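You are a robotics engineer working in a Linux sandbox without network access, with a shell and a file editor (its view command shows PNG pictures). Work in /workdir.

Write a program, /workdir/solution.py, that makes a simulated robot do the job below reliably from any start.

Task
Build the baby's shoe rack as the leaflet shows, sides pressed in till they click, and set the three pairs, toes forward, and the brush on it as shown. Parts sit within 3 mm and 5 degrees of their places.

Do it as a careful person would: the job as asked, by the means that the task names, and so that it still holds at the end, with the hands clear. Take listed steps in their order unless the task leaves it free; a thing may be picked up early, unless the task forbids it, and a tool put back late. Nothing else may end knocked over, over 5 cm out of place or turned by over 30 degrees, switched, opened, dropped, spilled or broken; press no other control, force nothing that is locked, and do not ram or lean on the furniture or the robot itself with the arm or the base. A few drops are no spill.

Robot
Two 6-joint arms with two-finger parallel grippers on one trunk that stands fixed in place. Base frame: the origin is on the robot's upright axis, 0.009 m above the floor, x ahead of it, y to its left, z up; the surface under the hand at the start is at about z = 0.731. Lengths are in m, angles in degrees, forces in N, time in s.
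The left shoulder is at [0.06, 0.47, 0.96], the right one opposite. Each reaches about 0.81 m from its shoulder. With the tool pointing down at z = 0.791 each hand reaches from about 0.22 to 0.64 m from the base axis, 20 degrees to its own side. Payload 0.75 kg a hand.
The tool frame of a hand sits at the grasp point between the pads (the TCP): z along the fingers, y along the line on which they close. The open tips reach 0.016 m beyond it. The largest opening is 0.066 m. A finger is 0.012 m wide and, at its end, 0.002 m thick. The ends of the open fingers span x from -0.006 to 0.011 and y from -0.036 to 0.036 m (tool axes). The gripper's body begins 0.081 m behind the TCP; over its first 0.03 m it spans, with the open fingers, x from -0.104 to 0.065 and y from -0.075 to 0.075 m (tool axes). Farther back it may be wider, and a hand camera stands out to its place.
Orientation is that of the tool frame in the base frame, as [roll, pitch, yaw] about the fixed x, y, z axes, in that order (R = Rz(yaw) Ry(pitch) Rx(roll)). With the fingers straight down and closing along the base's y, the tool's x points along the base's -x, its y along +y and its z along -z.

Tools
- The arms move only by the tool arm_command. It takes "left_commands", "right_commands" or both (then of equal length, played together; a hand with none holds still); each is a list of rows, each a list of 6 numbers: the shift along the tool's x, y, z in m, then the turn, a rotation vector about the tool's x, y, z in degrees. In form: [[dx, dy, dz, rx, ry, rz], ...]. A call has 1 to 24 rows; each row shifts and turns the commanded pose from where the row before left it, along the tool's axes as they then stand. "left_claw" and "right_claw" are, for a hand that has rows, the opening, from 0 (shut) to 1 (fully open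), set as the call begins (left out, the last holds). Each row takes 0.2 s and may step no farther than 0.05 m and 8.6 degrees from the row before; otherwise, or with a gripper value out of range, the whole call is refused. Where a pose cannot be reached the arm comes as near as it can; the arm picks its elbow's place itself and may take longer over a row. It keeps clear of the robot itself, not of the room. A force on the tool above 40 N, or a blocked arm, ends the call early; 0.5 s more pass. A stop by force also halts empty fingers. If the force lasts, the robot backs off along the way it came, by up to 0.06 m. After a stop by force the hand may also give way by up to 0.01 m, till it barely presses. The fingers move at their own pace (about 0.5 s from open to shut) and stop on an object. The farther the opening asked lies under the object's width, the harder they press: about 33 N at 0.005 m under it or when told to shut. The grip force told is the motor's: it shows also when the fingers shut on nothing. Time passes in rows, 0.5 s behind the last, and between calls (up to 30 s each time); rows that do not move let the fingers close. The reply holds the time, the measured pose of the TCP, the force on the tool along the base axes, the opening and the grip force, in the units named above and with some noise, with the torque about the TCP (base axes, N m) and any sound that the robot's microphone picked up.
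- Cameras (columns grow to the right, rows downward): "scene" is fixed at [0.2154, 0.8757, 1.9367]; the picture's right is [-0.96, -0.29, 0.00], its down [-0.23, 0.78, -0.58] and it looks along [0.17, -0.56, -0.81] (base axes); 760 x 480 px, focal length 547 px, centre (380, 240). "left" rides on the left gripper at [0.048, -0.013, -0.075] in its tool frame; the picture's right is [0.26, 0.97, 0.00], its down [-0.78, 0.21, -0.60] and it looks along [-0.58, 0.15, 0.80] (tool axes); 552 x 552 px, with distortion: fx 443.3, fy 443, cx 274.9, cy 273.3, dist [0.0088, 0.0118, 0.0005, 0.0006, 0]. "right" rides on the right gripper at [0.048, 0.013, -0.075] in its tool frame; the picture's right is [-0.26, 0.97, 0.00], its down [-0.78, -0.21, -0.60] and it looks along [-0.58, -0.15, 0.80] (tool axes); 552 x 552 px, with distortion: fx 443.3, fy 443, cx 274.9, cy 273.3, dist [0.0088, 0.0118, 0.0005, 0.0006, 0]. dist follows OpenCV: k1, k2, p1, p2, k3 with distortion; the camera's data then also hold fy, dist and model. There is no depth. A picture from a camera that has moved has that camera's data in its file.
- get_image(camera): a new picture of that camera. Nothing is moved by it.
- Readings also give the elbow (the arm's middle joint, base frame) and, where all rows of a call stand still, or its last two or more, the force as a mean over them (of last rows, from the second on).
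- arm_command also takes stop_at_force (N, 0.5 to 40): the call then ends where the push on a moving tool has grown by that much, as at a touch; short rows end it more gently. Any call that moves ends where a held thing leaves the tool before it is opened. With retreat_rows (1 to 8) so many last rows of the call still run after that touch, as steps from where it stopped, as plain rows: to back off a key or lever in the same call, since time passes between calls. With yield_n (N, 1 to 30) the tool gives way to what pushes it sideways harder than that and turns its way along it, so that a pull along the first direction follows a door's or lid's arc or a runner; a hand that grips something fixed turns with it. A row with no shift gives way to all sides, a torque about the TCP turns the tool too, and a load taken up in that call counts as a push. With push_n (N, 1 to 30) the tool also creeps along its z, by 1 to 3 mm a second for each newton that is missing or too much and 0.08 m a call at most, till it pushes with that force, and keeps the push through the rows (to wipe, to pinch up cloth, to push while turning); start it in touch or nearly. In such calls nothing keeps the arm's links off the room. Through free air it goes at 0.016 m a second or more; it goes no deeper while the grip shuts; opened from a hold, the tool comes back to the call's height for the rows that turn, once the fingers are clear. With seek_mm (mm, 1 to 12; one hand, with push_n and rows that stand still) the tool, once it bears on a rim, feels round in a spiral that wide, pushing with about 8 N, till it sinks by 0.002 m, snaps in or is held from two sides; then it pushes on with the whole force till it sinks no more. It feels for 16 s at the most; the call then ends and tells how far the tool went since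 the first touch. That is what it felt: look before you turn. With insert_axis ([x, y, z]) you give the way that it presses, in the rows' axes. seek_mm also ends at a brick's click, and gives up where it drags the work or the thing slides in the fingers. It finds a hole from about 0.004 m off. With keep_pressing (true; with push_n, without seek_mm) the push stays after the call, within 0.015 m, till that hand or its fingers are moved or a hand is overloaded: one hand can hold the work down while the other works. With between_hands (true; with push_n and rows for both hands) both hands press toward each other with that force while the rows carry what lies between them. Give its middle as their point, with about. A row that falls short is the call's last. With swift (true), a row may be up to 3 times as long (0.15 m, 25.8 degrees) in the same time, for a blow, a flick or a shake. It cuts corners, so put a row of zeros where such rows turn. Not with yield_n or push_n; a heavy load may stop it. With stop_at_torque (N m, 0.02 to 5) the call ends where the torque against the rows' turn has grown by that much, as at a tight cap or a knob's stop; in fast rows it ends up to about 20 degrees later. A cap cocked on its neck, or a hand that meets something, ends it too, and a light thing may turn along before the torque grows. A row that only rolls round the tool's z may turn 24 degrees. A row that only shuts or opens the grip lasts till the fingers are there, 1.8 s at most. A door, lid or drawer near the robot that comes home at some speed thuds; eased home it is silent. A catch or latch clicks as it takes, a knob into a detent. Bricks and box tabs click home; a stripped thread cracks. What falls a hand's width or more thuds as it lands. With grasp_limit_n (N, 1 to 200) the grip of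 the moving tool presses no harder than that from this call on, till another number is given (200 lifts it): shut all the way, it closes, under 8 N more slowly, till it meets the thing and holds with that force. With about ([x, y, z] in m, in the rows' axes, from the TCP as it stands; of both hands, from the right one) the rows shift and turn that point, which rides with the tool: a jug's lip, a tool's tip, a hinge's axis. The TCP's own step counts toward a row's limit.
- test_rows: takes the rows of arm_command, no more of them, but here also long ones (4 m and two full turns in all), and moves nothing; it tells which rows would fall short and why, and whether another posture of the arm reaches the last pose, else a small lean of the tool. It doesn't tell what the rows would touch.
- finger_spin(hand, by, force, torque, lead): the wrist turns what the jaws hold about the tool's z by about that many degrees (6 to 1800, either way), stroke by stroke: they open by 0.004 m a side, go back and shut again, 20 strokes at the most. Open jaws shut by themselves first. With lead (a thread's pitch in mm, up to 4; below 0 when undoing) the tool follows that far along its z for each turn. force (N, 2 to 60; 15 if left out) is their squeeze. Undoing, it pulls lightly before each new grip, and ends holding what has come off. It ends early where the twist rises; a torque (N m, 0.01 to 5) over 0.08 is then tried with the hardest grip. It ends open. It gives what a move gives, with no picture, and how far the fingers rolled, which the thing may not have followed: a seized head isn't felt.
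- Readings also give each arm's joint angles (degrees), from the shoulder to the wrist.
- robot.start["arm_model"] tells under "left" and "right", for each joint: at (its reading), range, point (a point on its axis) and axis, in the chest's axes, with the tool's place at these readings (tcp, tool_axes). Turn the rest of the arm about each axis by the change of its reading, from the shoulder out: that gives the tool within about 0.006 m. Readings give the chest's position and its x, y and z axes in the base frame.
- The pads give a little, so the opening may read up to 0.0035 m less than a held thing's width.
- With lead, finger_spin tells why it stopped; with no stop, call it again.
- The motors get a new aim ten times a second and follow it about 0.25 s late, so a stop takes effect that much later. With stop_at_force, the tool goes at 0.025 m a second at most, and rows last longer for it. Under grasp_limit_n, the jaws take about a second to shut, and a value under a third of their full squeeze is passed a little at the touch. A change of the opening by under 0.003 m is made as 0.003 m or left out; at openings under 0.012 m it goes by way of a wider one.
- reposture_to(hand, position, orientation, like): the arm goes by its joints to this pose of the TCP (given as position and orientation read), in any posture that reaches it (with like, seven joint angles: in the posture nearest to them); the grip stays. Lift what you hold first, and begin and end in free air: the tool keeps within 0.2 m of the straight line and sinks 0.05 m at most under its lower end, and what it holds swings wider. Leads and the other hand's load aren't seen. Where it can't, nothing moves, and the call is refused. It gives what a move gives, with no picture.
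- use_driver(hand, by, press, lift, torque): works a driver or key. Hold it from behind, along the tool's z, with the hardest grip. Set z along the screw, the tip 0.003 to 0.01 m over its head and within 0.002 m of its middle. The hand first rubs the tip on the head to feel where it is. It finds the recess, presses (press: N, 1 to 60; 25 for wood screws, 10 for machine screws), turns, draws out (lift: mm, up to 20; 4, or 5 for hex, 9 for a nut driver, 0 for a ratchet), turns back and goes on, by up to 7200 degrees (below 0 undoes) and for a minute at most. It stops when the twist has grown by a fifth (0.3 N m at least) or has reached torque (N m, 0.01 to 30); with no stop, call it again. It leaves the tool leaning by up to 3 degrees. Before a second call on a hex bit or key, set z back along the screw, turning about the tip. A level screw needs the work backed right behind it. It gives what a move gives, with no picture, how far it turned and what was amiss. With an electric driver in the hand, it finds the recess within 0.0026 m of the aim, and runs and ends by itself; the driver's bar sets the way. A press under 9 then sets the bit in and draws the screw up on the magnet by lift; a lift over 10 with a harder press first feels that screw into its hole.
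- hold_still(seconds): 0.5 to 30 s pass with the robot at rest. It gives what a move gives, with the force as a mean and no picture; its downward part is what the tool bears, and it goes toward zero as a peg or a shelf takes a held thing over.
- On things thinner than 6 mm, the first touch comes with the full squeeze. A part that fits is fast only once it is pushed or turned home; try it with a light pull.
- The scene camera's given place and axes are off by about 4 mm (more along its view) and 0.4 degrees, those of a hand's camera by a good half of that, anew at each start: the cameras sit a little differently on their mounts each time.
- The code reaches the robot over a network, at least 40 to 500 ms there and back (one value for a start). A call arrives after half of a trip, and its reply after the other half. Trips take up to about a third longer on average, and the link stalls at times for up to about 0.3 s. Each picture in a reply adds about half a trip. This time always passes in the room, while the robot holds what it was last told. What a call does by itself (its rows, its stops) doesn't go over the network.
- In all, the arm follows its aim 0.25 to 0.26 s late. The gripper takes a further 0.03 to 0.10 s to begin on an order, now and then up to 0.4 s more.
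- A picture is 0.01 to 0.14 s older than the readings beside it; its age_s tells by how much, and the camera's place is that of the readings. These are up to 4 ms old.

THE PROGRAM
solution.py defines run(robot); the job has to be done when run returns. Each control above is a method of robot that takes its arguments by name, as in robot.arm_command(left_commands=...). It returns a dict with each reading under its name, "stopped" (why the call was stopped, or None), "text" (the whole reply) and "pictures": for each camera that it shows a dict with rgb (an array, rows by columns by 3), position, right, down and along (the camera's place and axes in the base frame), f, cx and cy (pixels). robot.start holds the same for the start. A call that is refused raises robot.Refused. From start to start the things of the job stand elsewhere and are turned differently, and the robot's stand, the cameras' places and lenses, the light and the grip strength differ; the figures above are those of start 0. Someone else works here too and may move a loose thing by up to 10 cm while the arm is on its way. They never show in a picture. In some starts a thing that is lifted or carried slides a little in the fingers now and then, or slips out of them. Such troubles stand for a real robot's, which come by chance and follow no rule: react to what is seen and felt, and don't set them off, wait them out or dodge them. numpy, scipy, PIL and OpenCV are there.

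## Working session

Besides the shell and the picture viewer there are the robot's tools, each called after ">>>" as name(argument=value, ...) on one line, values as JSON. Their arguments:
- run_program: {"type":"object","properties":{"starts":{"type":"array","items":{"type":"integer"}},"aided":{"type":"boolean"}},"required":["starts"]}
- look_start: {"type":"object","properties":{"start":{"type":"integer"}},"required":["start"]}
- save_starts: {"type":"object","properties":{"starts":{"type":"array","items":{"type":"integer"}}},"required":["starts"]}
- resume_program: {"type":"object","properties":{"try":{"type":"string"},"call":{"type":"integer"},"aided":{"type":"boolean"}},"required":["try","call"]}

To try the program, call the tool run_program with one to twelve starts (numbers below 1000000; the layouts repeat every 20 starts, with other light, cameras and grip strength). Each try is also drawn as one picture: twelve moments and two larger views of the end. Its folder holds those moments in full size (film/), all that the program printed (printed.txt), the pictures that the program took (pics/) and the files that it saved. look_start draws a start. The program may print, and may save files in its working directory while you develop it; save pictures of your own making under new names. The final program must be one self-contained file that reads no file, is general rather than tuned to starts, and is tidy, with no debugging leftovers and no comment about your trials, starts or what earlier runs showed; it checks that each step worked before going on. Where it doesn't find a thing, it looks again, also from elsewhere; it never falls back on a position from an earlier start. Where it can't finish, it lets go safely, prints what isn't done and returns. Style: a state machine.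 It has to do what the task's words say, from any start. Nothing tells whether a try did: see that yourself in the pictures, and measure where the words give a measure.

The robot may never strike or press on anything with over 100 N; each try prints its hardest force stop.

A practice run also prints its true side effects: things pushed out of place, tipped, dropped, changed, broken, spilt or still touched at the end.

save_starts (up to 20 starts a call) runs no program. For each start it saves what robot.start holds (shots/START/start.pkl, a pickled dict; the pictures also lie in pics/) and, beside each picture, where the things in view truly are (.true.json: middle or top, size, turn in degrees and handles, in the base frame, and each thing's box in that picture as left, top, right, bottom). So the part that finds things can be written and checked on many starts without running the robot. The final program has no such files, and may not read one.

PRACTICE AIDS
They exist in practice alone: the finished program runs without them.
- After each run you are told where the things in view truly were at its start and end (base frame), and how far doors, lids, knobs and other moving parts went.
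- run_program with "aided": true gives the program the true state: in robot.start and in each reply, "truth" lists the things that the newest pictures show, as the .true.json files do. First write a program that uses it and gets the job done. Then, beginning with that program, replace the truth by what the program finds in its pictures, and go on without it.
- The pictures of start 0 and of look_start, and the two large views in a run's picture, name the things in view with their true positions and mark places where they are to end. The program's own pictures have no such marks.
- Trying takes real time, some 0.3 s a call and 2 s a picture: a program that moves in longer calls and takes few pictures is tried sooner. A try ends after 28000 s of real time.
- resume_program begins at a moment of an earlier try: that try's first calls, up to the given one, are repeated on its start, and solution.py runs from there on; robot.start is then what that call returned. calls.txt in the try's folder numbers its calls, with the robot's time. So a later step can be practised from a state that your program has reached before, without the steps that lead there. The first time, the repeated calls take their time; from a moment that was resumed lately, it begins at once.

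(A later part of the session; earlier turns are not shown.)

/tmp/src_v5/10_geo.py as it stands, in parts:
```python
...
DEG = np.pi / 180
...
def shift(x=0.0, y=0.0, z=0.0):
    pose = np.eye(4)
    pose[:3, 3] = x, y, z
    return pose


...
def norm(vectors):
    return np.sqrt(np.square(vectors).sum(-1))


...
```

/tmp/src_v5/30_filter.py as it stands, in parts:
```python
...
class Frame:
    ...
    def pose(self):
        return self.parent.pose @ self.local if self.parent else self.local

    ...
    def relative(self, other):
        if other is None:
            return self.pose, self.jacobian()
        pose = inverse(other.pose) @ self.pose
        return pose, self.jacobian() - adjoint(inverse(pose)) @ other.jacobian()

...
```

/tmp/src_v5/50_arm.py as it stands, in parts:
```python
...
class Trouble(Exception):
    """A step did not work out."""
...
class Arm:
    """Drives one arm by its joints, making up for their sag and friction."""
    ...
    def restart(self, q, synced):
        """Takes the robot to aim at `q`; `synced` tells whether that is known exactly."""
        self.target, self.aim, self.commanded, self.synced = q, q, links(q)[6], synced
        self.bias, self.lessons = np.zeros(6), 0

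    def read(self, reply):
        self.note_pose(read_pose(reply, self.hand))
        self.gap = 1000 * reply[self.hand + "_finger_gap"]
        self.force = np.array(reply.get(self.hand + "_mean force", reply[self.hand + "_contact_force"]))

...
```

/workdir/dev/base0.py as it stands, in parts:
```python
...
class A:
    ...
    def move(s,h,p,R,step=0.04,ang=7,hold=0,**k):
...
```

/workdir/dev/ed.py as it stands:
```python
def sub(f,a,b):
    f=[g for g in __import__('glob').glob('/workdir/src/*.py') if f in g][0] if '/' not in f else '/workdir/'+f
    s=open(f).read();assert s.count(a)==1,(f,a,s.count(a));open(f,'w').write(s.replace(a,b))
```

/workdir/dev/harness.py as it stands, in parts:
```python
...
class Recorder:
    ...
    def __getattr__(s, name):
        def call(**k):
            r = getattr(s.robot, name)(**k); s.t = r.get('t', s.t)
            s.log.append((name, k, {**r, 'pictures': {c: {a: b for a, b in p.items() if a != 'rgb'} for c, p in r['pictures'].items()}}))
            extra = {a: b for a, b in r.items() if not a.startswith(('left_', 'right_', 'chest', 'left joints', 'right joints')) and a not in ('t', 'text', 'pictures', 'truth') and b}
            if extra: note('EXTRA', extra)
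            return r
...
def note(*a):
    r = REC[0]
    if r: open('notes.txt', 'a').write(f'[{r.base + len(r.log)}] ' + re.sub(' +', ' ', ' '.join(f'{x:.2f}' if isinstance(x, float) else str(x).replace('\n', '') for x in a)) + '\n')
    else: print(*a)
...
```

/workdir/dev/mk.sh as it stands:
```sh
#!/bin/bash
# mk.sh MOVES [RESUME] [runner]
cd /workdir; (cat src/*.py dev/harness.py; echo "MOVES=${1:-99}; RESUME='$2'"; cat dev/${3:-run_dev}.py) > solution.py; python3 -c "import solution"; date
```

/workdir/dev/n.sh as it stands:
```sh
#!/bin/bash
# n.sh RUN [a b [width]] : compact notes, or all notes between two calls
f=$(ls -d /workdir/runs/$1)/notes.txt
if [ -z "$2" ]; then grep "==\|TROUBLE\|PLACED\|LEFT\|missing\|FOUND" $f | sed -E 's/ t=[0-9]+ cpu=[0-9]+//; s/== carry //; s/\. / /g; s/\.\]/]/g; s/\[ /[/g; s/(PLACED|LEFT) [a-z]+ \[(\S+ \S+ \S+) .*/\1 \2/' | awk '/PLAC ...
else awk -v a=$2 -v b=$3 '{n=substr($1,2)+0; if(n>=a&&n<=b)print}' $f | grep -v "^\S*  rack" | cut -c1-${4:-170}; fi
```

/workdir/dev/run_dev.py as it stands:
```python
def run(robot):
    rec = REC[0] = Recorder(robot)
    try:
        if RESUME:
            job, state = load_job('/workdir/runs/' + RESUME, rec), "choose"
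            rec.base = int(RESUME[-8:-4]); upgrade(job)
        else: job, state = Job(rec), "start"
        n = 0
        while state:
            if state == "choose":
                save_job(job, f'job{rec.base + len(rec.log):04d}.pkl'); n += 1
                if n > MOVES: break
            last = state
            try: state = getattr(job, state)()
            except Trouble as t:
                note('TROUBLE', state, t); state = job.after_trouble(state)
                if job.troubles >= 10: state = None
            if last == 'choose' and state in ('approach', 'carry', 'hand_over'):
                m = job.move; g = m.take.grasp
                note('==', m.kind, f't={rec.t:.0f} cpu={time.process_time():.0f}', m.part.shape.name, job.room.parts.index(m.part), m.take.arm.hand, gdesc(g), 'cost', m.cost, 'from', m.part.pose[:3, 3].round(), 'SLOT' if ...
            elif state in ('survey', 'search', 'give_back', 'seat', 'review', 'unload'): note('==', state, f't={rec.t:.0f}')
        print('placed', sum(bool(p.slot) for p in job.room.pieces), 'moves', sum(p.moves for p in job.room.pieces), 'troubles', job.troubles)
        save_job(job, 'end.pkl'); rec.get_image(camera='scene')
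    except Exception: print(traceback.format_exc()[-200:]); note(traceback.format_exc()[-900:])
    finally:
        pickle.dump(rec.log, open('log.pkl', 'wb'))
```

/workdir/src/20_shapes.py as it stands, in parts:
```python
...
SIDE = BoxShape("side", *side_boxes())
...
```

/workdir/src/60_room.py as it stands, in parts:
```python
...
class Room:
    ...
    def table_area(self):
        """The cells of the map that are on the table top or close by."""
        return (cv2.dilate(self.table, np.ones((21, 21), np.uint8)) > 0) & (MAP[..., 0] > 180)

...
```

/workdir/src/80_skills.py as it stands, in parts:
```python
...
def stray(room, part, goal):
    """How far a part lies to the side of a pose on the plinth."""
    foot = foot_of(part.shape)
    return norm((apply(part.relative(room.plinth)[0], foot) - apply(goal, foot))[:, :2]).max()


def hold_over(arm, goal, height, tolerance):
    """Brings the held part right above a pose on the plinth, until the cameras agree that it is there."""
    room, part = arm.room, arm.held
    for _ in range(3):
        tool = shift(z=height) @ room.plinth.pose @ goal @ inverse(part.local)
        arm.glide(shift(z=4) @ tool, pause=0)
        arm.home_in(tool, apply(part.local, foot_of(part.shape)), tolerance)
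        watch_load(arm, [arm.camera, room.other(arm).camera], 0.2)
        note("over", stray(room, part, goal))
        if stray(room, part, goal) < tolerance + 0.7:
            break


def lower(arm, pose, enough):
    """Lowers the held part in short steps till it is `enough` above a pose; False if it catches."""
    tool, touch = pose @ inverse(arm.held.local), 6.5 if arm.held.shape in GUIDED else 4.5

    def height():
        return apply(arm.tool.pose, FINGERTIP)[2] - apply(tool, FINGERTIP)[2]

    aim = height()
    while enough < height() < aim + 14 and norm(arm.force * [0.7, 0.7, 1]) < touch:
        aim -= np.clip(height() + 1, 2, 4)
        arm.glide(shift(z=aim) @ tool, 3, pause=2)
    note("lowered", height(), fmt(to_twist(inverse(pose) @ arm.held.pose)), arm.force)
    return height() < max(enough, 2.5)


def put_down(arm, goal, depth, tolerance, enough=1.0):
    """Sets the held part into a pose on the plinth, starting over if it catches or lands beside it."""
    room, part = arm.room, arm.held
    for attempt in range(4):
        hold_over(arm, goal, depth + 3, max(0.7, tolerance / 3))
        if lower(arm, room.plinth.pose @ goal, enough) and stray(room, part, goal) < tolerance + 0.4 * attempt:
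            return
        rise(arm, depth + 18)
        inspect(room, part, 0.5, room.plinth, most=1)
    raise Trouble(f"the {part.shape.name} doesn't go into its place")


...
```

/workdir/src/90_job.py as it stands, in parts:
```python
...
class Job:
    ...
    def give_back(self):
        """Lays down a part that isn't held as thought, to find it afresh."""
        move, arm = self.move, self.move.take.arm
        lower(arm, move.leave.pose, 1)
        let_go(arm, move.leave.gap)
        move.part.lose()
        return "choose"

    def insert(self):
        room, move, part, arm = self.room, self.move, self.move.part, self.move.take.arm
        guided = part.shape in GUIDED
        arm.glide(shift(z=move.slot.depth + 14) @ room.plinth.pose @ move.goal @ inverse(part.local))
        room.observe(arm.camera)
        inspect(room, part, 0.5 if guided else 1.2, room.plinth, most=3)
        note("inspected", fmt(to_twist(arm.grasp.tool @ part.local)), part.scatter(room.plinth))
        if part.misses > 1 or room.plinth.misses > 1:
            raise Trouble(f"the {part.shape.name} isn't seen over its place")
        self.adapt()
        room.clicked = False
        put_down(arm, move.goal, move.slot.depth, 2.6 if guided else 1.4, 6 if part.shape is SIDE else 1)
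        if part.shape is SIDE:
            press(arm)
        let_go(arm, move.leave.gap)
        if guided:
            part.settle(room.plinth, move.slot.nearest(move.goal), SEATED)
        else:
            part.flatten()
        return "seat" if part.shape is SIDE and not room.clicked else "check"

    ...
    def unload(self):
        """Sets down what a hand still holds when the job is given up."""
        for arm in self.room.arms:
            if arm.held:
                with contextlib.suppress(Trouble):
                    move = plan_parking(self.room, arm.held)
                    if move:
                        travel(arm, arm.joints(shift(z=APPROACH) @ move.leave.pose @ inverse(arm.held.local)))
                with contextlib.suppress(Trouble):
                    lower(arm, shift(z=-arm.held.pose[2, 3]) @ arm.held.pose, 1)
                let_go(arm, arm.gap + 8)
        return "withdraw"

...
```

```bash
cd /workdir/dev; python3 - <<'E'
from ed import sub
sub('90_job','room, area = self.room, room.table_area()','room, area = self.room, self.room.table_area()')
E
for r in 104 111; do ./n.sh 030_start$r 40 70 150 | tail -16; done; for r in 100 114 113 117; do grep "TROUBLE\|EXTRA.*stopped\|search" ../runs/030_start$r/notes.txt | cut -c1-200; done
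```

```text
[52]  view r 
[54]  view l pl0:1.00/31/1.6
[57]  view l 
[59]  view r 
[62]  view r pl0:0.95/21/0.6
[62] notches [ 11.53 0.94 -11.53 -0.94]
[62] notches [ 7.74 0.08 -7.74 -0.08]
[62] notches [ 9.62 -1.26 -9.62 1.26]
[62] notches [ 7.83 -0.04 -7.83 0.04]
[62] notches [ 9.89 0.02 -9.89 -0.02]
[62] notches [ 13.28 0.63 -13.28 -0.63]
[62] notches [ 10.22 1.5 -10.22 -1.5 ]
[62] notches [ 14.32 0.01 -14.32 -0.01]
[62] missing [13]
[62] == search t=155
[62] Traceback (most recent call last): File "solution.py", line 2600, in run try: state = getattr(job, state)() ~~~~~~~~~~~~~~~~~~~^^ File "solution.
[50]  view r 
[52]  view r pl0:1.00/39/0.2
[54]  view l pl0:0.89/26/0.9
[56]  view r 
[58]  view l 
[58] notches [ 21.48 -0.82 -21.48 0.82]
[58] notches [ 17.46 -0.47 -17.46 0.47]
[58] notches [ 21.47 1.05 -21.47 -1.05]
[58] notches [ 9.58 -1.22 -9.58 1.22]
[58] notches [ 12.92 -0.01 -12.92 0.01]
[58] notches [ 9.13 -0.09 -9.13 0.09]
[58] notches [ 13.91 -1.31 -13.91 1.31]
[58] notches [ 6.49 -0.51 -6.49 0.51]
[58] missing [17]
[58] == search t=137
[58] Traceback (most recent call last): File "solution.py", line 2600, in run try: state = getattr(job, state)() ~~~~~~~~~~~~~~~~~~~^^ File "solution.
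[484] TROUBLE insert the slat doesn't go into its place
[984] TROUBLE pick the fingers don't get round the shoe
[219] EXTRA {'stopped': 'stopped in row 3 (right hand): the force on the tool passed its limit at 41 N (the readings are from after the stop); the commanded pose is now the measured one', 'stops so fa
[219] TROUBLE seat the right arm was stopped: stopped in row 3 (right hand): the force on the tool passed its limit at 41 N (the readings are from after the stop); the commanded pose is now the measur
```

```bash
cd /workdir/dev; ls ../runs/030_start113 | grep -v "^v0\|^v1\|^job"; ./n.sh 030_start113 170 226 130 | grep -v "view\|home"; ./n.sh 030_start114 410 500 130 | grep -v "view\|home\|in hand";  ./n.sh 030_start114 970 986 150 | grep -v "view"
```

```text
calls.txt
end.pkl
film
film.png
log.pkl
notes.txt
pics
printed.txt
solution.py
[170] in hand [-0.37 -0.17 0.29 0.28 0.25 -0.11] 1.47 gap 9.20
[177] inspected [-0.23 0.39 0.26 0.33 0.07 -0.16] 0.43
[184] in hand [-0.16 0.21 0.27 0.27 0.04 -0.13] 0.73 gap 9.20
[184] over 0.60
[188] lowered 3.77 [-0.27 0.74 3.72 0.09 0.45 -0.2 ] [-0.09 -0.81 4.31]
[194] press False 40 [ 7.44 7.58 24.45] -13.62
[197] == seat t=457
[210] take hover miss [-1.17 0.55 -0.12] at grasp [ 0.72 0.08 1.04 0.1 -0.07 0.46] [0.33 0.23 2.72]
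[211] closed 14.40 of 15.00
[212] in hand [ 0.97 -1.24 1.18 -0.46 0.08 0.17] 1.51 gap 14.40
[219] EXTRA {'stopped': 'stopped in row 3 (right hand): the force on the tool passed its limit at 41 N (the readings are from afte
[219] TROUBLE seat the right arm was stopped: stopped in row 3 (right hand): the force on the tool passed its limit at 41 N (the r
[220] EXTRA {'stops so far': '1, the hardest at 41 N'}
[221] EXTRA {'stops so far': '1, the hardest at 41 N'}
[222] EXTRA {'stops so far': '1, the hardest at 41 N'}
[222] == carry t=507 cpu=23 side 3 right lean-0 roll0 at[-1. 37. 88.] cost 0.00 from [ 431. -105. 62.] SLOT [105. 0. 5.]
[223] in hand [ 2.84 -1.91 1.66 -1.32 -1.39 -0.3 ] 1.50 gap 14.40
[224] EXTRA {'stops so far': '1, the hardest at 41 N'}
[225] in hand [ 2.75 -2.04 1.76 -1.41 -1.33 -0.31] 1.48 gap 14.40
[226] EXTRA {'stops so far': '1, the hardest at 41 N'}
[418] take hover miss [-0.43 0.07 -0.76] at grasp [-1.19 2.3 0.58 -0.32 -0.21 0.12] [-0.34 -0.42 0.95]
[419] closed 15.10 of 16.00
[433] inspected [ 0.02 -0.1 -0.16 -0.39 0.38 0.04] 0.33
[438] over 0.65
[443] lowered 7.06 [ 0.45 0.99 7.06 0.13 -0.24 -0. ] [-4.65 4.11 9.99]
[451] over 1.17
[455] lowered 6.49 [ 0.55 0.62 6.49 -0.11 0.07 -0.02] [-2.4 2.08 6.23]
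[464] over 0.81
[469] lowered 6.52 [ 0.25 1.11 6.52 -0.01 -0.37 0.32] [-3.99 3.67 9.84]
[477] over 0.39
[481] lowered 6.74 [ 0.28 0.84 6.74 -0.12 -0.01 0.18] [-2.93 2.64 8.11]
[484] TROUBLE insert the slat doesn't go into its place
[485] == carry t=956 cpu=66 slat 5 left lean-11 roll-0 at[0. 0. 7.] cost 0.00 from [458. 101. 61.] SLOT [ 0. -46. 29.]
[492] inspected [-0.1 -0.17 -0.11 0.39 0.69 0.15] 0.37
[499] over 0.85
[970] PLACED shoe [ 1.43 -0.79 -0.1 0.01 -0.01 0.88] 0.57
[970] == carry t=1828 cpu=104 shoe 16 right lean20 roll-16 at[ 1. 27. 9.] cost 5.69 from [ 696. -185. -0.] SLOT [-74. -76. 45.]
[982]  home 4 0.82 q2 46
[984] take hover miss [ 0.56 -0.41 -0.76] at grasp [ 5.96 -2.87 -3.73 0.77 0.8 0.16] [0.66 0.42 0.8 ]
[984] TROUBLE pick the fingers don't get round the shoe
[985] == carry t=1866 cpu=105 shoe 16 right lean30 roll-8 at[ 0. 12. 9.] cost 7.72 from [ 695. -185. -0.] to [369. 14. 100.]
```

```bash
cd /workdir/dev; ./n.sh 030_start113 227 262 130 | grep -v "view\|home\|EXTRA.*stops so far': '1, the hardest at 41 N'}$\|in hand" | head -8; python3 - <<'E'
import pickle,numpy as np
L=pickle.load(open('/workdir/runs/030_start113/log.pkl','rb'))
for i in [*range(187,195),*range(212,220),*range(236,250)]:
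    n,k,r=L[i]
    if n=='arm_command': print(i+1,np.round(np.array(r['right_position'])*1e3,1),r.get('right_mean force',r['right_contact_force']),r.get('heard') or '')
E
grep -h "] press" ../runs/02[3-9]*/notes.txt ../runs/03*/notes.txt | awk '{print $3,$4,$(NF-1),$NF}' | sed 's/\]//' | sort -k2n | tr '\n' ';'
```

```text
[231] inspected [ 2.58 -2.41 2.23 -1.45 -1.26 -0.27] 0.41
[236] over 0.63
[238] lowered 3.64 [ 0.29 -0.35 3.75 -0.17 -0.04 0.19] [ 0.62 0.75 -0.36]
[242] press True 30 [ 2.72 2.65 24.27] -3.85
[247] PLACED side [ 0.52 0.1 0.29 -0.04 -0.04 -0.22] 0.45
[247] == carry t=543 cpu=28 slat 8 left lean-0 roll0 at[0. 0. 7.] cost 0.00 from [557. 311. 0.] SLOT [ 0. -110. 29.]
[258] take hover miss [ 0.17 0.39 -0.68] at grasp [-0.5 1.48 0.26 -0.06 0.05 0.22] [-0.09 -0.02 1.01]
[259] closed 15.20 of 16.00
188 [465.8 -98.8 832.8] [-0.09, -0.81, 4.31] 
189 [465.9 -98.8 832.7] [1.89, 1.32, 12.16] 
190 [466.  -98.8 832.6] [2.23, 2.52, 18.24] 
191 [466.2 -99.7 831.7] [2.17, 2.26, 22.58] 
192 [466.  -99.8 830.9] [1.59, 2.41, 24.32] 
193 [ 465.  -100.4  823.9] [3.67, 4.75, 24.15] 
194 [ 463.8 -100.9  819.1] [7.44, 7.58, 24.45] 
195 [ 462.5 -100.5  819.3] [0.01, 1.19, 2.17] 
213 [470.6 -99.9 848.9] [1.5, 1.4, 4.8] 
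214 [ 470.7 -100.   848.7] [1.04, -0.12, 14.97] 
215 [ 470.8 -100.4  848.6] [-0.24, -1.19, 19.98] 
216 [ 471.  -100.2  848.4] [-0.03, -1.29, 25.45] 
217 [ 471.1 -100.   848.4] [2.79, 0.92, 33.01] 
218 [ 471.1 -100.   848.4] [0.8, -0.6, 32.48] 
219 [ 470.6 -100.3  848.9] [0.48, 0.06, 41.17] 
220 [ 470.6 -100.3  848.9] [-1.2, -1.43, 0.8] 
237 [ 471.5 -100.6  854.5] [0.16, -0.09, -0.1] 
238 [ 471.  -100.7  848.5] [0.62, 0.75, -0.36] 
239 [ 472.2 -103.2  845.6] [0.82, 0.58, 10.97] 
240 [ 472.2 -103.4  845.4] [0.73, -0.01, 17.08] 
241 [ 472.3 -103.4  845.3] [0.66, -0.23, 21.43] 
242 [ 471.9 -101.8  844.6] [2.72, 2.65, 24.27] snap
243 [ 471.6 -100.9  844.7] [-2.95, -1.88, 3.21] 
244 [ 472.1 -100.9  845.1] [-2.22, -1.85, 0.96] 
245 [ 469.9 -102.7  899.7] [0.1, -0.1, -1.6] 
248 [ 469.9 -102.7  899.9] [-0.22, -0.35, -1.61] 
250 [ 469.9 -102.7  899.9] [-0.03, 0.03, -1.14] 
True 15  -2.53;True 15 11.18 -2.61;True 15 9.22 -2.60;True 20 10.79 -4.37;True 20 11.93 -5.08;True 20 12.55 -6.62;True 20 13.45 -2.27;True 20 14.18 -5.00;True 20 15.83 -3.39;True 20 16.03 -3.91;True 20 16.59 -4.81;True 20 16.71 -2.12;True 20 16.88 -2.86;True 25  -3.65;True 25 16.64 -6.18;True 25 16.74 -9.60;True 25 18.14 -4.37;True 25 18.21 -5.84;True 25 19.96 -4.06;True 25 20.76 -1.67;True 25 22.01 -2.30;True 30 21.94 -5.77;True 30 22.45 -3.22;True 30 24.27 -3.85;True 30 24.59 -4.00;True 30 24.61 -5.33;False 35 22.13 -13.78;False 35 22.71 -13.05;False 35 23.66 -10.07;True 35  -11.46;True 35  -3.43;True 35 24.55 -6.28;True 35 25.66 -7.01;True 35 26.06 -5.41;True 35 26.28 -4.09;True 35 26.93 -4.55;True 35 28.56 -4.51;True 35 29.57 -2.88;True 38.62 33.05 -3.54;False 40  -10.52;False 40 22.95 -11.82;False 40 24.45 -13.62;True 40 25.27 -12.38;True 40.08 36.21 -4.08;True 40.85 34.62 -4.28;True 42.62 33.74 -4.42;False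 45 30.05 -11.67;False 45 30.71 -9.15;
```

```bash
cd /workdir/dev; python3 - <<'E'
import pickle,numpy as np,glob,re
for d in sorted(glob.glob('/workdir/runs/02[35]*')+glob.glob('/workdir/runs/03*')):
    N=open(d+'/notes.txt').read().split('\n');L=None
    for i,l in enumerate(N):
        if '] press' in l:
            p=[x for x in N[:i] if '] lowered' in x][-1];a=int(p[1:p.index(']')]);b=int(l[1:l.index(']')])
            if b-a>12: continue
            L=L or pickle.load(open(d+'/log.pkl','rb'));h='left' if 'left_commands' in L[b-1][1] else 'right'
            z=[L[k][2][h+'_position'][2]*1e3 for k in range(a-1,b)];F=[L[k][2].get(h+'_mean force',[0,0,0])[2] for k in range(a-1,b)]
            v=re.findall(r'-?\d+\.\d*',p);print(d[-3:],l.split()[2][0],' '.join(v[1:4]),'|',' '.join(f'{f:.0f}:{float(v[3])+q-z[0]:.1f}' for f,q in zip(F,z)))
E
```

```text
100 T 0.57 0.31 2.38 | 1:2.4 9:0.9 13:0.2
100 T 1.15 0.97 5.4 | 0:5.4 10:0.7 16:0.6 19:0.5 22:-0.4
101 T 0.43 0.61 5.36 | 0:5.4 8:1.5 12:0.3
101 T 0.1 0.34 3.5 | -0:3.5 12:0.4 17:0.3 20:-0.5
102 T -0.25 0.25 1.76 | -0:1.8 15:0.1 17:-0.3
102 F -0.33 0.02 4.25 | -0:4.2 10:1.0 16:0.5 20:0.4 24:-0.4 24:-5.8
104 T 0.04 0.52 3.35 | 0:3.4 10:0.9 16:-0.5
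104 T -0.41 0.83 1.8 | -0:1.8 14:0.9 19:0.9 25:0.9 27:0.9 29:-1.6
105 T 0.44 0.45 3.79 | -0:3.8 12:0.7 16:0.6 20:0.6 24:0.5 26:-0.3
105 T -0.21 0.34 2.39 | -0:2.4 12:0.9 18:0.8 23:0.9 26:1.0 27:-2.2
107 T -0.19 0.33 3.25 | -0:3.2 11:0.5 18:0.5 22:0.4 25:-0.8
107 T -0.4 -0.37 4.68 | 0:4.7 10:0.3 16:0.1 17:-4.9
108 T 0.45 0.84 4.66 | -0:4.7 9:0.7 14:-0.3
108 T -0.46 0.09 2.4 | 0:2.4 12:0.4 17:-0.5
109 T 0.14 -1.09 5.92 | 7:5.9 13:5.5 13:-0.7
109 T 0.41 -0.35 2.42 | -0:2.4 11:-0.1
110 T -0.26 0.52 2.7 | -0:2.7 12:0.3 15:0.3 19:0.2 22:-0.5
110 T 0.41 0.48 2.65 | 0:2.6 10:0.9 16:0.5 19:0.0 23:-0.2 26:-2.6 25:-9.7
111 T -0.23 0.14 4.25 | -0:4.2 14:0.1 17:-0.5
111 T -0.32 0.81 2.9 | -0:2.9 12:0.3 16:-0.5
112 T 0.13 0.34 5.8 | -1:5.8 7:0.8 14:0.6 19:0.5 22:0.5 25:-0.5
112 T 0.75 0.09 2.57 | -0:2.6 10:0.8 17:0.6 22:0.6 27:0.5 30:-0.3
113 T 0.53 0.49 5.4 | 0:5.4 12:0.4 14:0.3 18:-0.5
113 T -0.36 -0.06 3.49 | 0:3.5 10:0.7 16:0.5 21:0.4 24:-0.7 24:-8.0
114 F -0.02 0.17 5.86 | 0:5.9 9:1.2 15:1.1 17:1.1 21:1.1 23:-0.7 23:-5.9
114 F 1.21 0.36 4.36 | 1:4.4 9:0.6 15:0.5 20:0.3 23:-1.5 22:-9.4
115 T -0.22 1.24 2.18 | 0:2.2 9:-0.4
115 T 0.61 0.45 4.54 | -0:4.5 13:0.4 16:0.4 19:0.3 24:0.2 26:-0.9
116 T -0.09 0.65 5.77 | -0:5.8 8:0.5 13:0.3 18:-0.0 22:-0.1 26:-1.2
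116 T -0.17 0.09 2.67 | -0:2.7 11:0.1
117 F -0.64 2.16 3.88 | 2:3.9 12:3.6 18:3.5 21:3.4 26:3.4 30:2.9 31:-0.6 30:-7.9
117 T -0.65 0.95 3.37 | -0:3.4 10:0.3 16:0.2 22:-0.0 25:-0.1 29:-1.1
100 T 0.22 0.45 4.49 | 0:4.5 8:1.2 11:0.2
100 T 0.26 0.55 5.78 | -0:5.8 8:1.0 13:0.8 17:-0.4
113 T 0.22 0.16 1.08 | 0:1.1 11:0.5 17:0.3 21:-0.6
113 F -0.27 0.74 3.72 | 4:3.7 12:3.6 18:3.5 23:2.6 24:1.8 24:-5.2 24:-10.0
113 T 0.29 -0.35 3.75 | -0:3.8 11:0.9 17:0.7 21:0.6 24:-0.1
114 F 0.03 1.63 4.2 | 3:4.2 13:3.5 17:3.5 21:3.5 23:2.4 23:-2.4 23:-6.3
114 F -0.25 0.75 5.16 | -0:5.2 10:0.6 16:0.5 19:0.5 22:-0.7 23:-7.9
117 F -1.05 2.25 3.42 | 2:3.4 15:3.2 19:3.1 23:3.1 27:3.0 31:2.6 30:-1.8 31:-5.8
117 T 0.26 0.38 4.67 | -0:4.7 12:0.5 15:0.4 20:0.5 25:-0.6
```

```bash
cd /workdir/dev; python3 - <<'E'
from ed import sub
sub('80_skills','''def lower(arm, pose, enough):
    """Lowers the held part in short steps till it is `enough` above a pose; False if it catches."""''','''def lower(arm, pose):
    """Lowers the held part to a pose in short steps; False if it catches."""''')
sub('80_skills','while enough < height()','while 1 < height()')
sub('80_skills','max(enough, 2.5)','2.5')
sub('80_skills','''def put_down(arm, goal, depth, tolerance, enough=1.0):''','''def put_down(arm, goal, depth, tolerance):''')
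sub('80_skills','''    room, part = arm.room, arm.held
    for attempt in range(4):
        hold_over(arm, goal, depth + 3, max(0.7, tolerance / 3))
        if lower(arm, room.plinth.pose @ goal, enough) and stray(room, part, goal) < tolerance + 0.4 * attempt:
            return
''','''    room, part, aim = arm.room, arm.held, goal
    for attempt in range(4):
        hold_over(arm, aim, depth + 3, max(0.7, tolerance / 3))
        if lower(arm, room.plinth.pose @ aim) and stray(room, part, goal) < tolerance + 0.4 * attempt:
            return
        aim = shift(*np.clip(0.6 * (goal - part.relative(room.plinth)[0])[:2, 3], -1, 1)) @ aim
''')
sub('90_job',', 6 if part.shape is SIDE else 1)',')')
sub('90_job','lower(arm, move.leave.pose, 1)','lower(arm, move.leave.pose)')
sub('90_job','@ arm.held.pose, 1)','@ arm.held.pose)')
sub('dev/harness.py',"not in ('t', 'text', 'pictures', 'truth')","not in ('t', 'text', 'pictures', 'truth', 'stops so far')")
sub('dev/run_dev.py','job.troubles >= 10','job.troubles >= 22')
open('run_slip.py','w').write(open('run_dev.py').read()+'''
_send = Arm.send; RNG = []
def _s(arm, aims, gap, **k):
    names = [f.name for f in traceback.extract_stack(limit=5)]
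    if not RNG: RNG.append(np.random.default_rng(int(time.time() * 1000) % 10 ** 9))
    if arm.held and 'travel' in names and 'carry' in names and RNG[0].random() < 0.3 and arm.held.moves < 3:
        path = np.vstack([np.linspace(a, b, int(norm(b - a) / (4 * DEG)) + 2)[1:] for a, b in zip([arm.aim] + aims, aims)])
        n = RNG[0].integers(1, len(path)); _send(arm, list(path[:n]), None); note('== DROP', arm.held.shape.name, arm.held.pose[:3, 3].round())
        _send(arm, list(path[n:n + 2]) + [path[n:n + 2][-1]] * 2, arm.gap + 12); arm.restart(arm.tool.q, False); raise Trouble('dropped')
    _send(arm, aims, gap, **k)
Arm.send = _s
''')
open('ev.py','w').write('''import pickle,sys,glob,numpy as np,re
from scipy.optimize import least_squares
Y=[-110,-78,-46,-14,20,52,84,116];BAR=np.array([[0,y,(29.4,84.4)[i//4]+8*(i%4==3)] for i,y in enumerate(Y)])
SH=np.array([[x+d,y,z] for x,y,z in((-50,-76.5,51.4),(50,-76.5,51.4),(-50,53.5,106.4)) for d in(-22,22)]+[[50,52,105.4]])
for d in [d for a in sys.argv[1:] for d in sorted(glob.glob('/workdir/runs/'+a))]:
    T={}
    try: L=pickle.load(open(d+'/log.pkl','rb'));T=L[-1][2]['truth']
    except Exception: pass
    N=open(d+'/notes.txt').read();s=d[-12:]+' '+open(d+'/printed.txt').read().strip().split('\\n')[-1][-60:]
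    P=[t for t in T if 'plinth' in t['name']]
    if P:
        c=np.array(P[0]['centre'])*1e3;pts=lambda ks:np.array([t['centre'] for t in T if any(k in t['name'] for k in ks)]).reshape(-1,3)*1e3
        def loc(p,v): a=np.radians(P[0]['yaw']+v[2]);return (p-c-[*v[:2],0])@np.array([[np.cos(a),-np.sin(a),0],[np.sin(a),np.cos(a),0],[0,0,1]])
        def err(p,G): e=p[:,None]-G;return e[range(len(p)),np.linalg.norm(e,axis=2).argmin(1)]
        v=least_squares(lambda v:np.r_[err(loc(pts(['slat','rail']),v),BAR).ravel(),v*1.5],[0,0,0],loss='cauchy').x
        s+=' bars %.1f'%np.linalg.norm(err(loc(pts(['slat','rail']),v),BAR),axis=1).max()+' free '+' '.join('%.1f'%x for x in np.linalg.norm(err(loc(pts(['shoe']),v),SH),axis=1))
    print(s,'catch',sum(float(x)>2.5 for x in re.findall(r'lowered (\\S+)',N)),'seat',N.count('== seat'),'search',N.count('== search'),'thud',N.count('thud'))
''')
E
python3 ev.py '030*'; ./mk.sh 120 '' run_slip
```

```text
030_start100 placed 17 moves 24 troubles 0 bars 0.9 free 1.2 1.3 2.0 2.1 1.2 1.4 1.8 catch 3 seat 0 search 0 thud 0
030_start104 ocal variable 'room' where it is not associated with a value bars 388.4 free 411.4 372.8 221.7 363.5 249.0 309.9 193.5 catch 0 seat 0 search 1 thud 0
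030_start111 ocal variable 'room' where it is not associated with a value bars 359.8 free 355.2 423.7 259.6 352.6 226.5 321.5 226.1 catch 0 seat 0 search 1 thud 0
030_start113 placed 17 moves 25 troubles 1 bars 0.8 free 2.4 0.5 0.8 1.8 1.2 1.2 2.0 catch 7 seat 1 search 0 thud 0
030_start114 placed 17 moves 27 troubles 2 bars 1.0 free 0.5 1.2 1.5 2.0 1.1 2.1 1.4 catch 10 seat 2 search 0 thud 0
030_start117 placed 17 moves 23 troubles 0 bars 1.3 free 1.8 0.5 1.3 1.7 1.6 0.7 2.4 catch 3 seat 1 search 0 thud 0
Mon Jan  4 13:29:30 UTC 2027
```

>>> run_program(starts=[104,111,120,122], aided=true)

```text
start 104: the program ran to its end; ended at 2124 s after 1292 calls; force stops 0; side effects: none; picture: runs/031_start104/film.png
truly, at the start (base frame, m): rack plinth middle [0.395, 0.039, 0.748], turned -98.0 degrees; rack slat middle [0.319, 0.352, 0.748], turned -104.0 degrees; rack slat middle [0.373, 0.351, 0.748], turned -97.0 degrees; rack slat middle [0.456, 0.34, 0.748], turned -97.0 degrees; heel rail middle [0.419, 0.336, 0.756], turned -99.0 degrees; rack slat middle [0.499, 0.409, 0.748], turned -98.0 degrees; rack slat middle [0.534, 0.311, 0.748], turned -99.0 degrees; rack slat middle [0.647, 0.273, 0.748], turned 73.0 degrees; heel rail middle [0.585, 0.326, 0.756], turned -92.0 degrees; pram shoe middle [0.388, -0.424, 0.754], turned 5.0 degrees; pram shoe middle [0.554, -0.358, 0.754], turned -44.0 degrees; pram shoe middle [0.283, -0.238, 0.754], turned 86.0 degrees; pram shoe middle [0.279, -0.382, 0.754], turned -22.0 degrees; pram shoe middle [0.41, -0.246, 0.754], turned 87.0 degrees; pram shoe middle [0.411, -0.312, 0.754], turned 78.0 degrees; small shoe brush middle [0.615, 0.039, 0.753], turned 141.0 degrees
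truly, at the end (base frame, m): rack plinth middle [0.395, 0.039, 0.748], turned -98.0 degrees; rack slat middle [0.286, 0.053, 0.777], turned 82.0 degrees; rack slat middle [0.349, 0.045, 0.777], turned 82.0 degrees; rack slat middle [0.447, 0.032, 0.832], turned -98.0 degrees; heel rail middle [0.51, 0.023, 0.84], turned -98.0 degrees; rack slat middle [0.415, 0.036, 0.832], turned -98.0 degrees; rack slat middle [0.318, 0.049, 0.777], turned 82.0 degrees; rack slat middle [0.479, 0.027, 0.832], turned 82.0 degrees; heel rail middle [0.382, 0.041, 0.785], turned -98.0 degrees; pram shoe middle [0.328, 0.12, 0.799], turned 83.0 degrees; pram shoe middle [0.323, 0.078, 0.799], turned 86.0 degrees; pram shoe middle [0.316, 0.021, 0.799], turned 82.0 degrees; pram shoe middle [0.312, -0.022, 0.799], turned 83.0 degrees; pram shoe middle [0.457, 0.102, 0.854], turned 82.0 degrees; pram shoe middle [0.452, 0.06, 0.854], turned 83.0 degrees; small shoe brush middle [0.44, -0.017, 0.853], turned 82.0 degrees
The rack is built and filled.
placed 17 moves 34 troubles 7

start 111: the program ran to its end; ended at 1099 s after 605 calls; force stops 0; side effects: none; picture: runs/031_start111/film.png
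truly, at the start (base frame, m): rack plinth middle [0.362, 0.017, 0.754], turned -91.0 degrees; rack slat middle [0.183, 0.331, 0.754], turned -87.0 degrees; rack slat middle [0.219, 0.316, 0.754], turned -89.0 degrees; rack slat middle [0.335, 0.297, 0.754], turned -88.0 degrees; heel rail middle [0.299, 0.317, 0.762], turned -87.0 degrees; rack slat middle [0.375, 0.314, 0.754], turned -84.0 degrees; rack slat middle [0.432, 0.335, 0.754], turned -82.0 degrees; rack slat middle [0.573, 0.232, 0.754], turned -80.0 degrees; heel rail middle [0.498, 0.361, 0.762], turned -90.0 degrees; pram shoe middle [0.671, -0.257, 0.76], turned 96.0 degrees; pram shoe middle [0.507, -0.436, 0.76], turned -101.0 degrees; pram shoe middle [0.573, -0.213, 0.76], turned 176.0 degrees; pram shoe middle [0.29, -0.401, 0.76], turned 97.0 degrees; pram shoe middle [0.331, -0.268, 0.76], turned 88.0 degrees; pram shoe middle [0.417, -0.341, 0.76], turned 85.0 degrees; small shoe brush middle [0.613, -0.06, 0.759], turned -169.0 degrees
truly, at the end (base frame, m): rack plinth middle [0.361, 0.017, 0.754], turned -91.0 degrees; rack slat middle [0.182, 0.331, 0.754], turned -86.0 degrees; rack slat middle [0.283, 0.018, 0.783], turned 89.0 degrees; rack slat middle [0.315, 0.018, 0.783], turned 89.0 degrees; heel rail middle [0.299, 0.317, 0.762], turned -87.0 degrees; rack slat middle [0.445, 0.016, 0.838], turned 89.0 degrees; rack slat middle [0.381, 0.017, 0.838], turned -91.0 degrees; rack slat middle [0.413, 0.017, 0.838], turned -90.0 degrees; heel rail middle [0.498, 0.361, 0.762], turned -90.0 degrees; pram shoe middle [0.671, -0.257, 0.76], turned 96.0 degrees; pram shoe middle [0.507, -0.436, 0.76], turned -101.0 degrees; pram shoe middle [0.573, -0.213, 0.76], turned 176.0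 degrees; pram shoe middle [0.29, -0.401, 0.76], turned 97.0 degrees; pram shoe middle [0.331, -0.268, 0.76], turned 88.0 degrees; pram shoe middle [0.417, -0.341, 0.76], turned 85.0 degrees; small shoe brush middle [0.613, -0.06, 0.759], turned -169.0 degrees
Not done; not in place: slat, rail, rail, shoe, shoe, shoe, shoe, shoe, shoe, brush.
placed 7 moves 15 troubles 4

start 120: the program ran to its end; ended at 2126 s after 1186 calls; force stops 0; side effects: none; picture: runs/031_start120/film.png
truly, at the start (base frame, m): rack plinth middle [0.389, 0.115, 0.739], turned -92.0 degrees; rack slat middle [0.304, 0.421, 0.739], turned -96.0 degrees; rack slat middle [0.343, 0.398, 0.739], turned -94.0 degrees; rack slat middle [0.424, 0.385, 0.739], turned -93.0 degrees; heel rail middle [0.385, 0.395, 0.747], turned -94.0 degrees; rack slat middle [0.46, 0.385, 0.739], turned -93.0 degrees; rack slat middle [0.502, 0.401, 0.739], turned -93.0 degrees; rack slat middle [0.602, 0.113, 0.739], turned 107.0 degrees; heel rail middle [0.558, 0.384, 0.747], turned -96.0 degrees; pram shoe middle [0.587, -0.361, 0.745], turned 11.0 degrees; pram shoe middle [0.647, -0.098, 0.745], turned -31.0 degrees; pram shoe middle [0.293, -0.204, 0.745], turned 88.0 degrees; pram shoe middle [0.386, -0.382, 0.745], turned -161.0 degrees; pram shoe middle [0.413, -0.251, 0.745], turned -174.0 degrees; pram shoe middle [0.547, -0.2, 0.745], turned 96.0 degrees; small shoe brush middle [0.501, -0.386, 0.744], turned 141.0 degrees
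truly, at the end (base frame, m): rack plinth middle [0.389, 0.114, 0.739], turned -93.0 degrees; rack slat middle [0.408, 0.113, 0.823], turned 87.0 degrees; rack slat middle [0.279, 0.119, 0.768], turned 87.0 degrees; rack slat middle [0.31, 0.118, 0.768], turned 87.0 degrees; heel rail middle [0.375, 0.115, 0.776], turned -93.0 degrees; rack slat middle [0.343, 0.116, 0.768], turned 87.0 degrees; rack slat middle [0.473, 0.111, 0.823], turned -92.0 degrees; rack slat middle [0.44, 0.112, 0.823], turned 87.0 degrees; heel rail middle [0.505, 0.109, 0.831], turned -92.0 degrees; pram shoe middle [0.316, 0.187, 0.79], turned 87.0 degrees; pram shoe middle [0.312, 0.145, 0.79], turned 89.0 degrees; pram shoe middle [0.31, 0.09, 0.79], turned 87.0 degrees; pram shoe middle [0.31, 0.047, 0.79], turned 88.0 degrees; pram shoe middle [0.445, 0.183, 0.845], turned 88.0 degrees; pram shoe middle [0.442, 0.14, 0.845], turned 88.0 degrees; small shoe brush middle [0.39, -0.033, 0.744], turned -92.0 degrees
Not done; not in place: brush.
placed 16 moves 29 troubles 7

start 122: the program ran to its end; ended at 2293 s after 1288 calls; force stops 0; side effects: none; picture: runs/031_start122/film.png
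truly, at the start (base frame, m): rack plinth middle [0.405, 0.022, 0.758], turned -82.0 degrees; rack slat middle [0.234, 0.328, 0.758], turned -79.0 degrees; rack slat middle [0.297, 0.294, 0.758], turned -86.0 degrees; rack slat middle [0.382, 0.333, 0.758], turned -88.0 degrees; heel rail middle [0.333, 0.321, 0.766], turned -86.0 degrees; rack slat middle [0.42, 0.342, 0.758], turned -87.0 degrees; rack slat middle [0.571, 0.353, 0.758], turned 93.0 degrees; rack slat middle [0.522, 0.331, 0.758], turned -83.0 degrees; heel rail middle [0.475, 0.328, 0.766], turned -88.0 degrees; pram shoe middle [0.608, -0.26, 0.763], turned 89.0 degrees; pram shoe middle [0.591, -0.328, 0.763], turned 96.0 degrees; pram shoe middle [0.304, -0.196, 0.763], turned 96.0 degrees; pram shoe middle [0.318, -0.383, 0.763], turned 116.0 degrees; pram shoe middle [0.637, -0.437, 0.763], turned 135.0 degrees; pram shoe middle [0.467, -0.419, 0.763], turned 69.0 degrees; small shoe brush middle [0.629, -0.001, 0.763], turned 106.0 degrees
truly, at the end (base frame, m): rack plinth middle [0.405, 0.022, 0.758], turned -82.0 degrees; rack slat middle [0.359, 0.015, 0.787], turned 98.0 degrees; rack slat middle [0.296, 0.006, 0.787], turned 98.0 degrees; rack slat middle [0.488, 0.034, 0.842], turned -82.0 degrees; heel rail middle [0.52, 0.038, 0.85], turned -82.0 degrees; rack slat middle [0.456, 0.029, 0.842], turned -82.0 degrees; rack slat middle [0.327, 0.011, 0.787], turned -82.0 degrees; rack slat middle [0.425, 0.025, 0.842], turned -82.0 degrees; heel rail middle [0.391, 0.02, 0.795], turned -82.0 degrees; pram shoe middle [0.319, 0.083, 0.809], turned 98.0 degrees; pram shoe middle [0.326, 0.039, 0.809], turned 99.0 degrees; pram shoe middle [0.333, -0.016, 0.809], turned 98.0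 degrees; pram shoe middle [0.34, -0.059, 0.809], turned 99.0 degrees; pram shoe middle [0.448, 0.1, 0.864], turned 98.0 degrees; pram shoe middle [0.454, 0.056, 0.864], turned 99.0 degrees; small shoe brush middle [0.463, -0.019, 0.863], turned -82.0 degrees
The rack is built and filled.
placed 17 moves 31 troubles 5
```

```bash
cd /workdir/dev; python3 ev.py '031*'; cat > t.sh <<'E'
#!/bin/bash
# t.sh RUNGLOB : only the eventful notes
for d in /workdir/runs/$1; do echo "# ${d##*/}"; grep "TROUBLE\|DROP\|FOUND\|== hand_over\|== drag\|== give_back\|== unload\|== seat\|Traceback" $d/notes.txt | grep -v "carry dropped" | sed -E 's/ t=[0-9]+( cpu=[0-9]+)?//; s/== //; s/([0-9])\.[0-9]*/\1/g; s/\[ /[/g; s/TROUBLE /!/; s/ the / /g; s/stopped in row.*hand\): //; s/ from .*//' | cut -c1-${2:-75} | tr '\n' ';'; echo; done
E
chmod +x t.sh; ./t.sh '031*'
```

```text
031_start104 placed 17 moves 34 troubles 7 bars 0.9 free 1.2 1.3 0.6 2.3 1.3 0.8 0.9 catch 3 seat 0 search 5 thud 1
031_start111 placed 7 moves 15 troubles 4 bars 356.4 free 356.0 425.2 260.6 350.4 224.3 320.2 226.0 catch 4 seat 0 search 4 thud 1
031_start120 placed 16 moves 29 troubles 7 bars 1.0 free 2.6 1.8 1.2 1.6 0.9 1.6 122.0 catch 2 seat 0 search 7 thud 3
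031_start122 placed 17 moves 31 troubles 5 bars 0.8 free 0.8 1.0 0.8 1.5 0.9 1.2 1.4 catch 2 seat 0 search 7 thud 4
# 031_start104
[68] !approach brush isn't where it was;[87] FOUND brush [629 -15 0 0 0 139 ] face 0;[103] !carry right hand doesn't hold side;[117] FOUND side [506 56 21 -76 64 76] face 1;[117] hand_over side 3 left lean52 roll90 at[2 -30 20] cost 3;[124] !pick left arm was stopped: out of reach;[125] !recover left arm was stopped: out of reach;[127] hand_over side 3 left lean42 roll90 at[1 -30 20] cost 3;[297] DROP side [381 -85 69];[315] FOUND side [378 -84 0 0 -0 -96] face 0;[333] !pick right arm was stopped: held thing left tool; commanded pose is ;[349] FOUND side [377 -83 0 -0 -0 -96 ] face 0;[546] DROP slat [496 420 96];[566] FOUND slat [425 431 8 71 66 66] face 1;[566] hand_over slat 10 left lean-0 roll-90 at[65 -1 8] cost 4;
# 031_start111
[151] DROP side [365 -127 71];[165] FOUND side [354 -125 0 0 0 -89] face 0;[267] DROP slat [369 309 90];[286] FOUND slat [369 310 0 0 0 96] face 0;[291] !approach slat isn't where it was;[324] FOUND slat [372 391 0 0 0 97 ] face 0;[516] DROP slat [244 295 79];[532] FOUND slat [232 290 8 -60 -81 81] face 3;[532] hand_over slat 6 left lean-170 roll-82 at[-30 2 8] cost 4;[602] unload;
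# 031_start120
[175] DROP slat [306 139 159];[189] FOUND slat [310 134 48 -42 -47 92] face 3;[189] hand_over slat 7 left lean170 roll90 at[0 1 8] cost 2;[300] DROP slat [428 392 124];[316] FOUND slat [425 394 0 0 0 88] face 0;[455] DROP slat [442 120 142];[474] FOUND slat [442 120 84 -0 -0 -92] face 0;[585] DROP rail [409 315 150];[605] FOUND rail [414 312 62 -21 25 90 ] face 0;[742] DROP shoe [463 30 195];[758] FOUND shoe [459 27 106 -3 -12 63] face 0;[912] DROP shoe [450 -123 132];[929] FOUND shoe [451 -128 12 21 -7 35] face 0;[1166] DROP brush [498 -6 156];[1183] FOUND brush [392 -24 26 129 125 -0 ] face 2;[1183] unload;
# 031_start122
[99] FOUND shoe [486 -434 0 -0 -0 -111] face 0;[488] DROP rail [552 91 148];[505] FOUND rail [579 96 8 61 77 80] face 1;[505] hand_over rail 12 left lean20 roll-90 at[55 -2 16] cost 6;[593] DROP rail [378 295 119];[611] FOUND rail [357 298 8 68 -71 -71] face 1;[611] hand_over rail 11 left lean73 roll90 at[0 -2 16] cost 3;[739] DROP shoe [629 -270 152];[758] FOUND shoe [631 -270 0 -0 -0 -90] face 0;[977] DROP shoe [471 53 152];[985] NOT FOUND shoe [470 63 153 0 2 -66 ] face 0;[1023] FOUND shoe [471 53 100 0 0 -62] face 0;[1180] DROP brush [433 -166 127];[1198] FOUND brush [390 -150 26 -150 99 0 ] face 2;[1198] hand_over brush 19 right lean-170 roll-0 at[0 0 21] cost 3;[1239] hand_over brush 19 left lean156 roll-89 at[1 -32 13] cost 1;
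```

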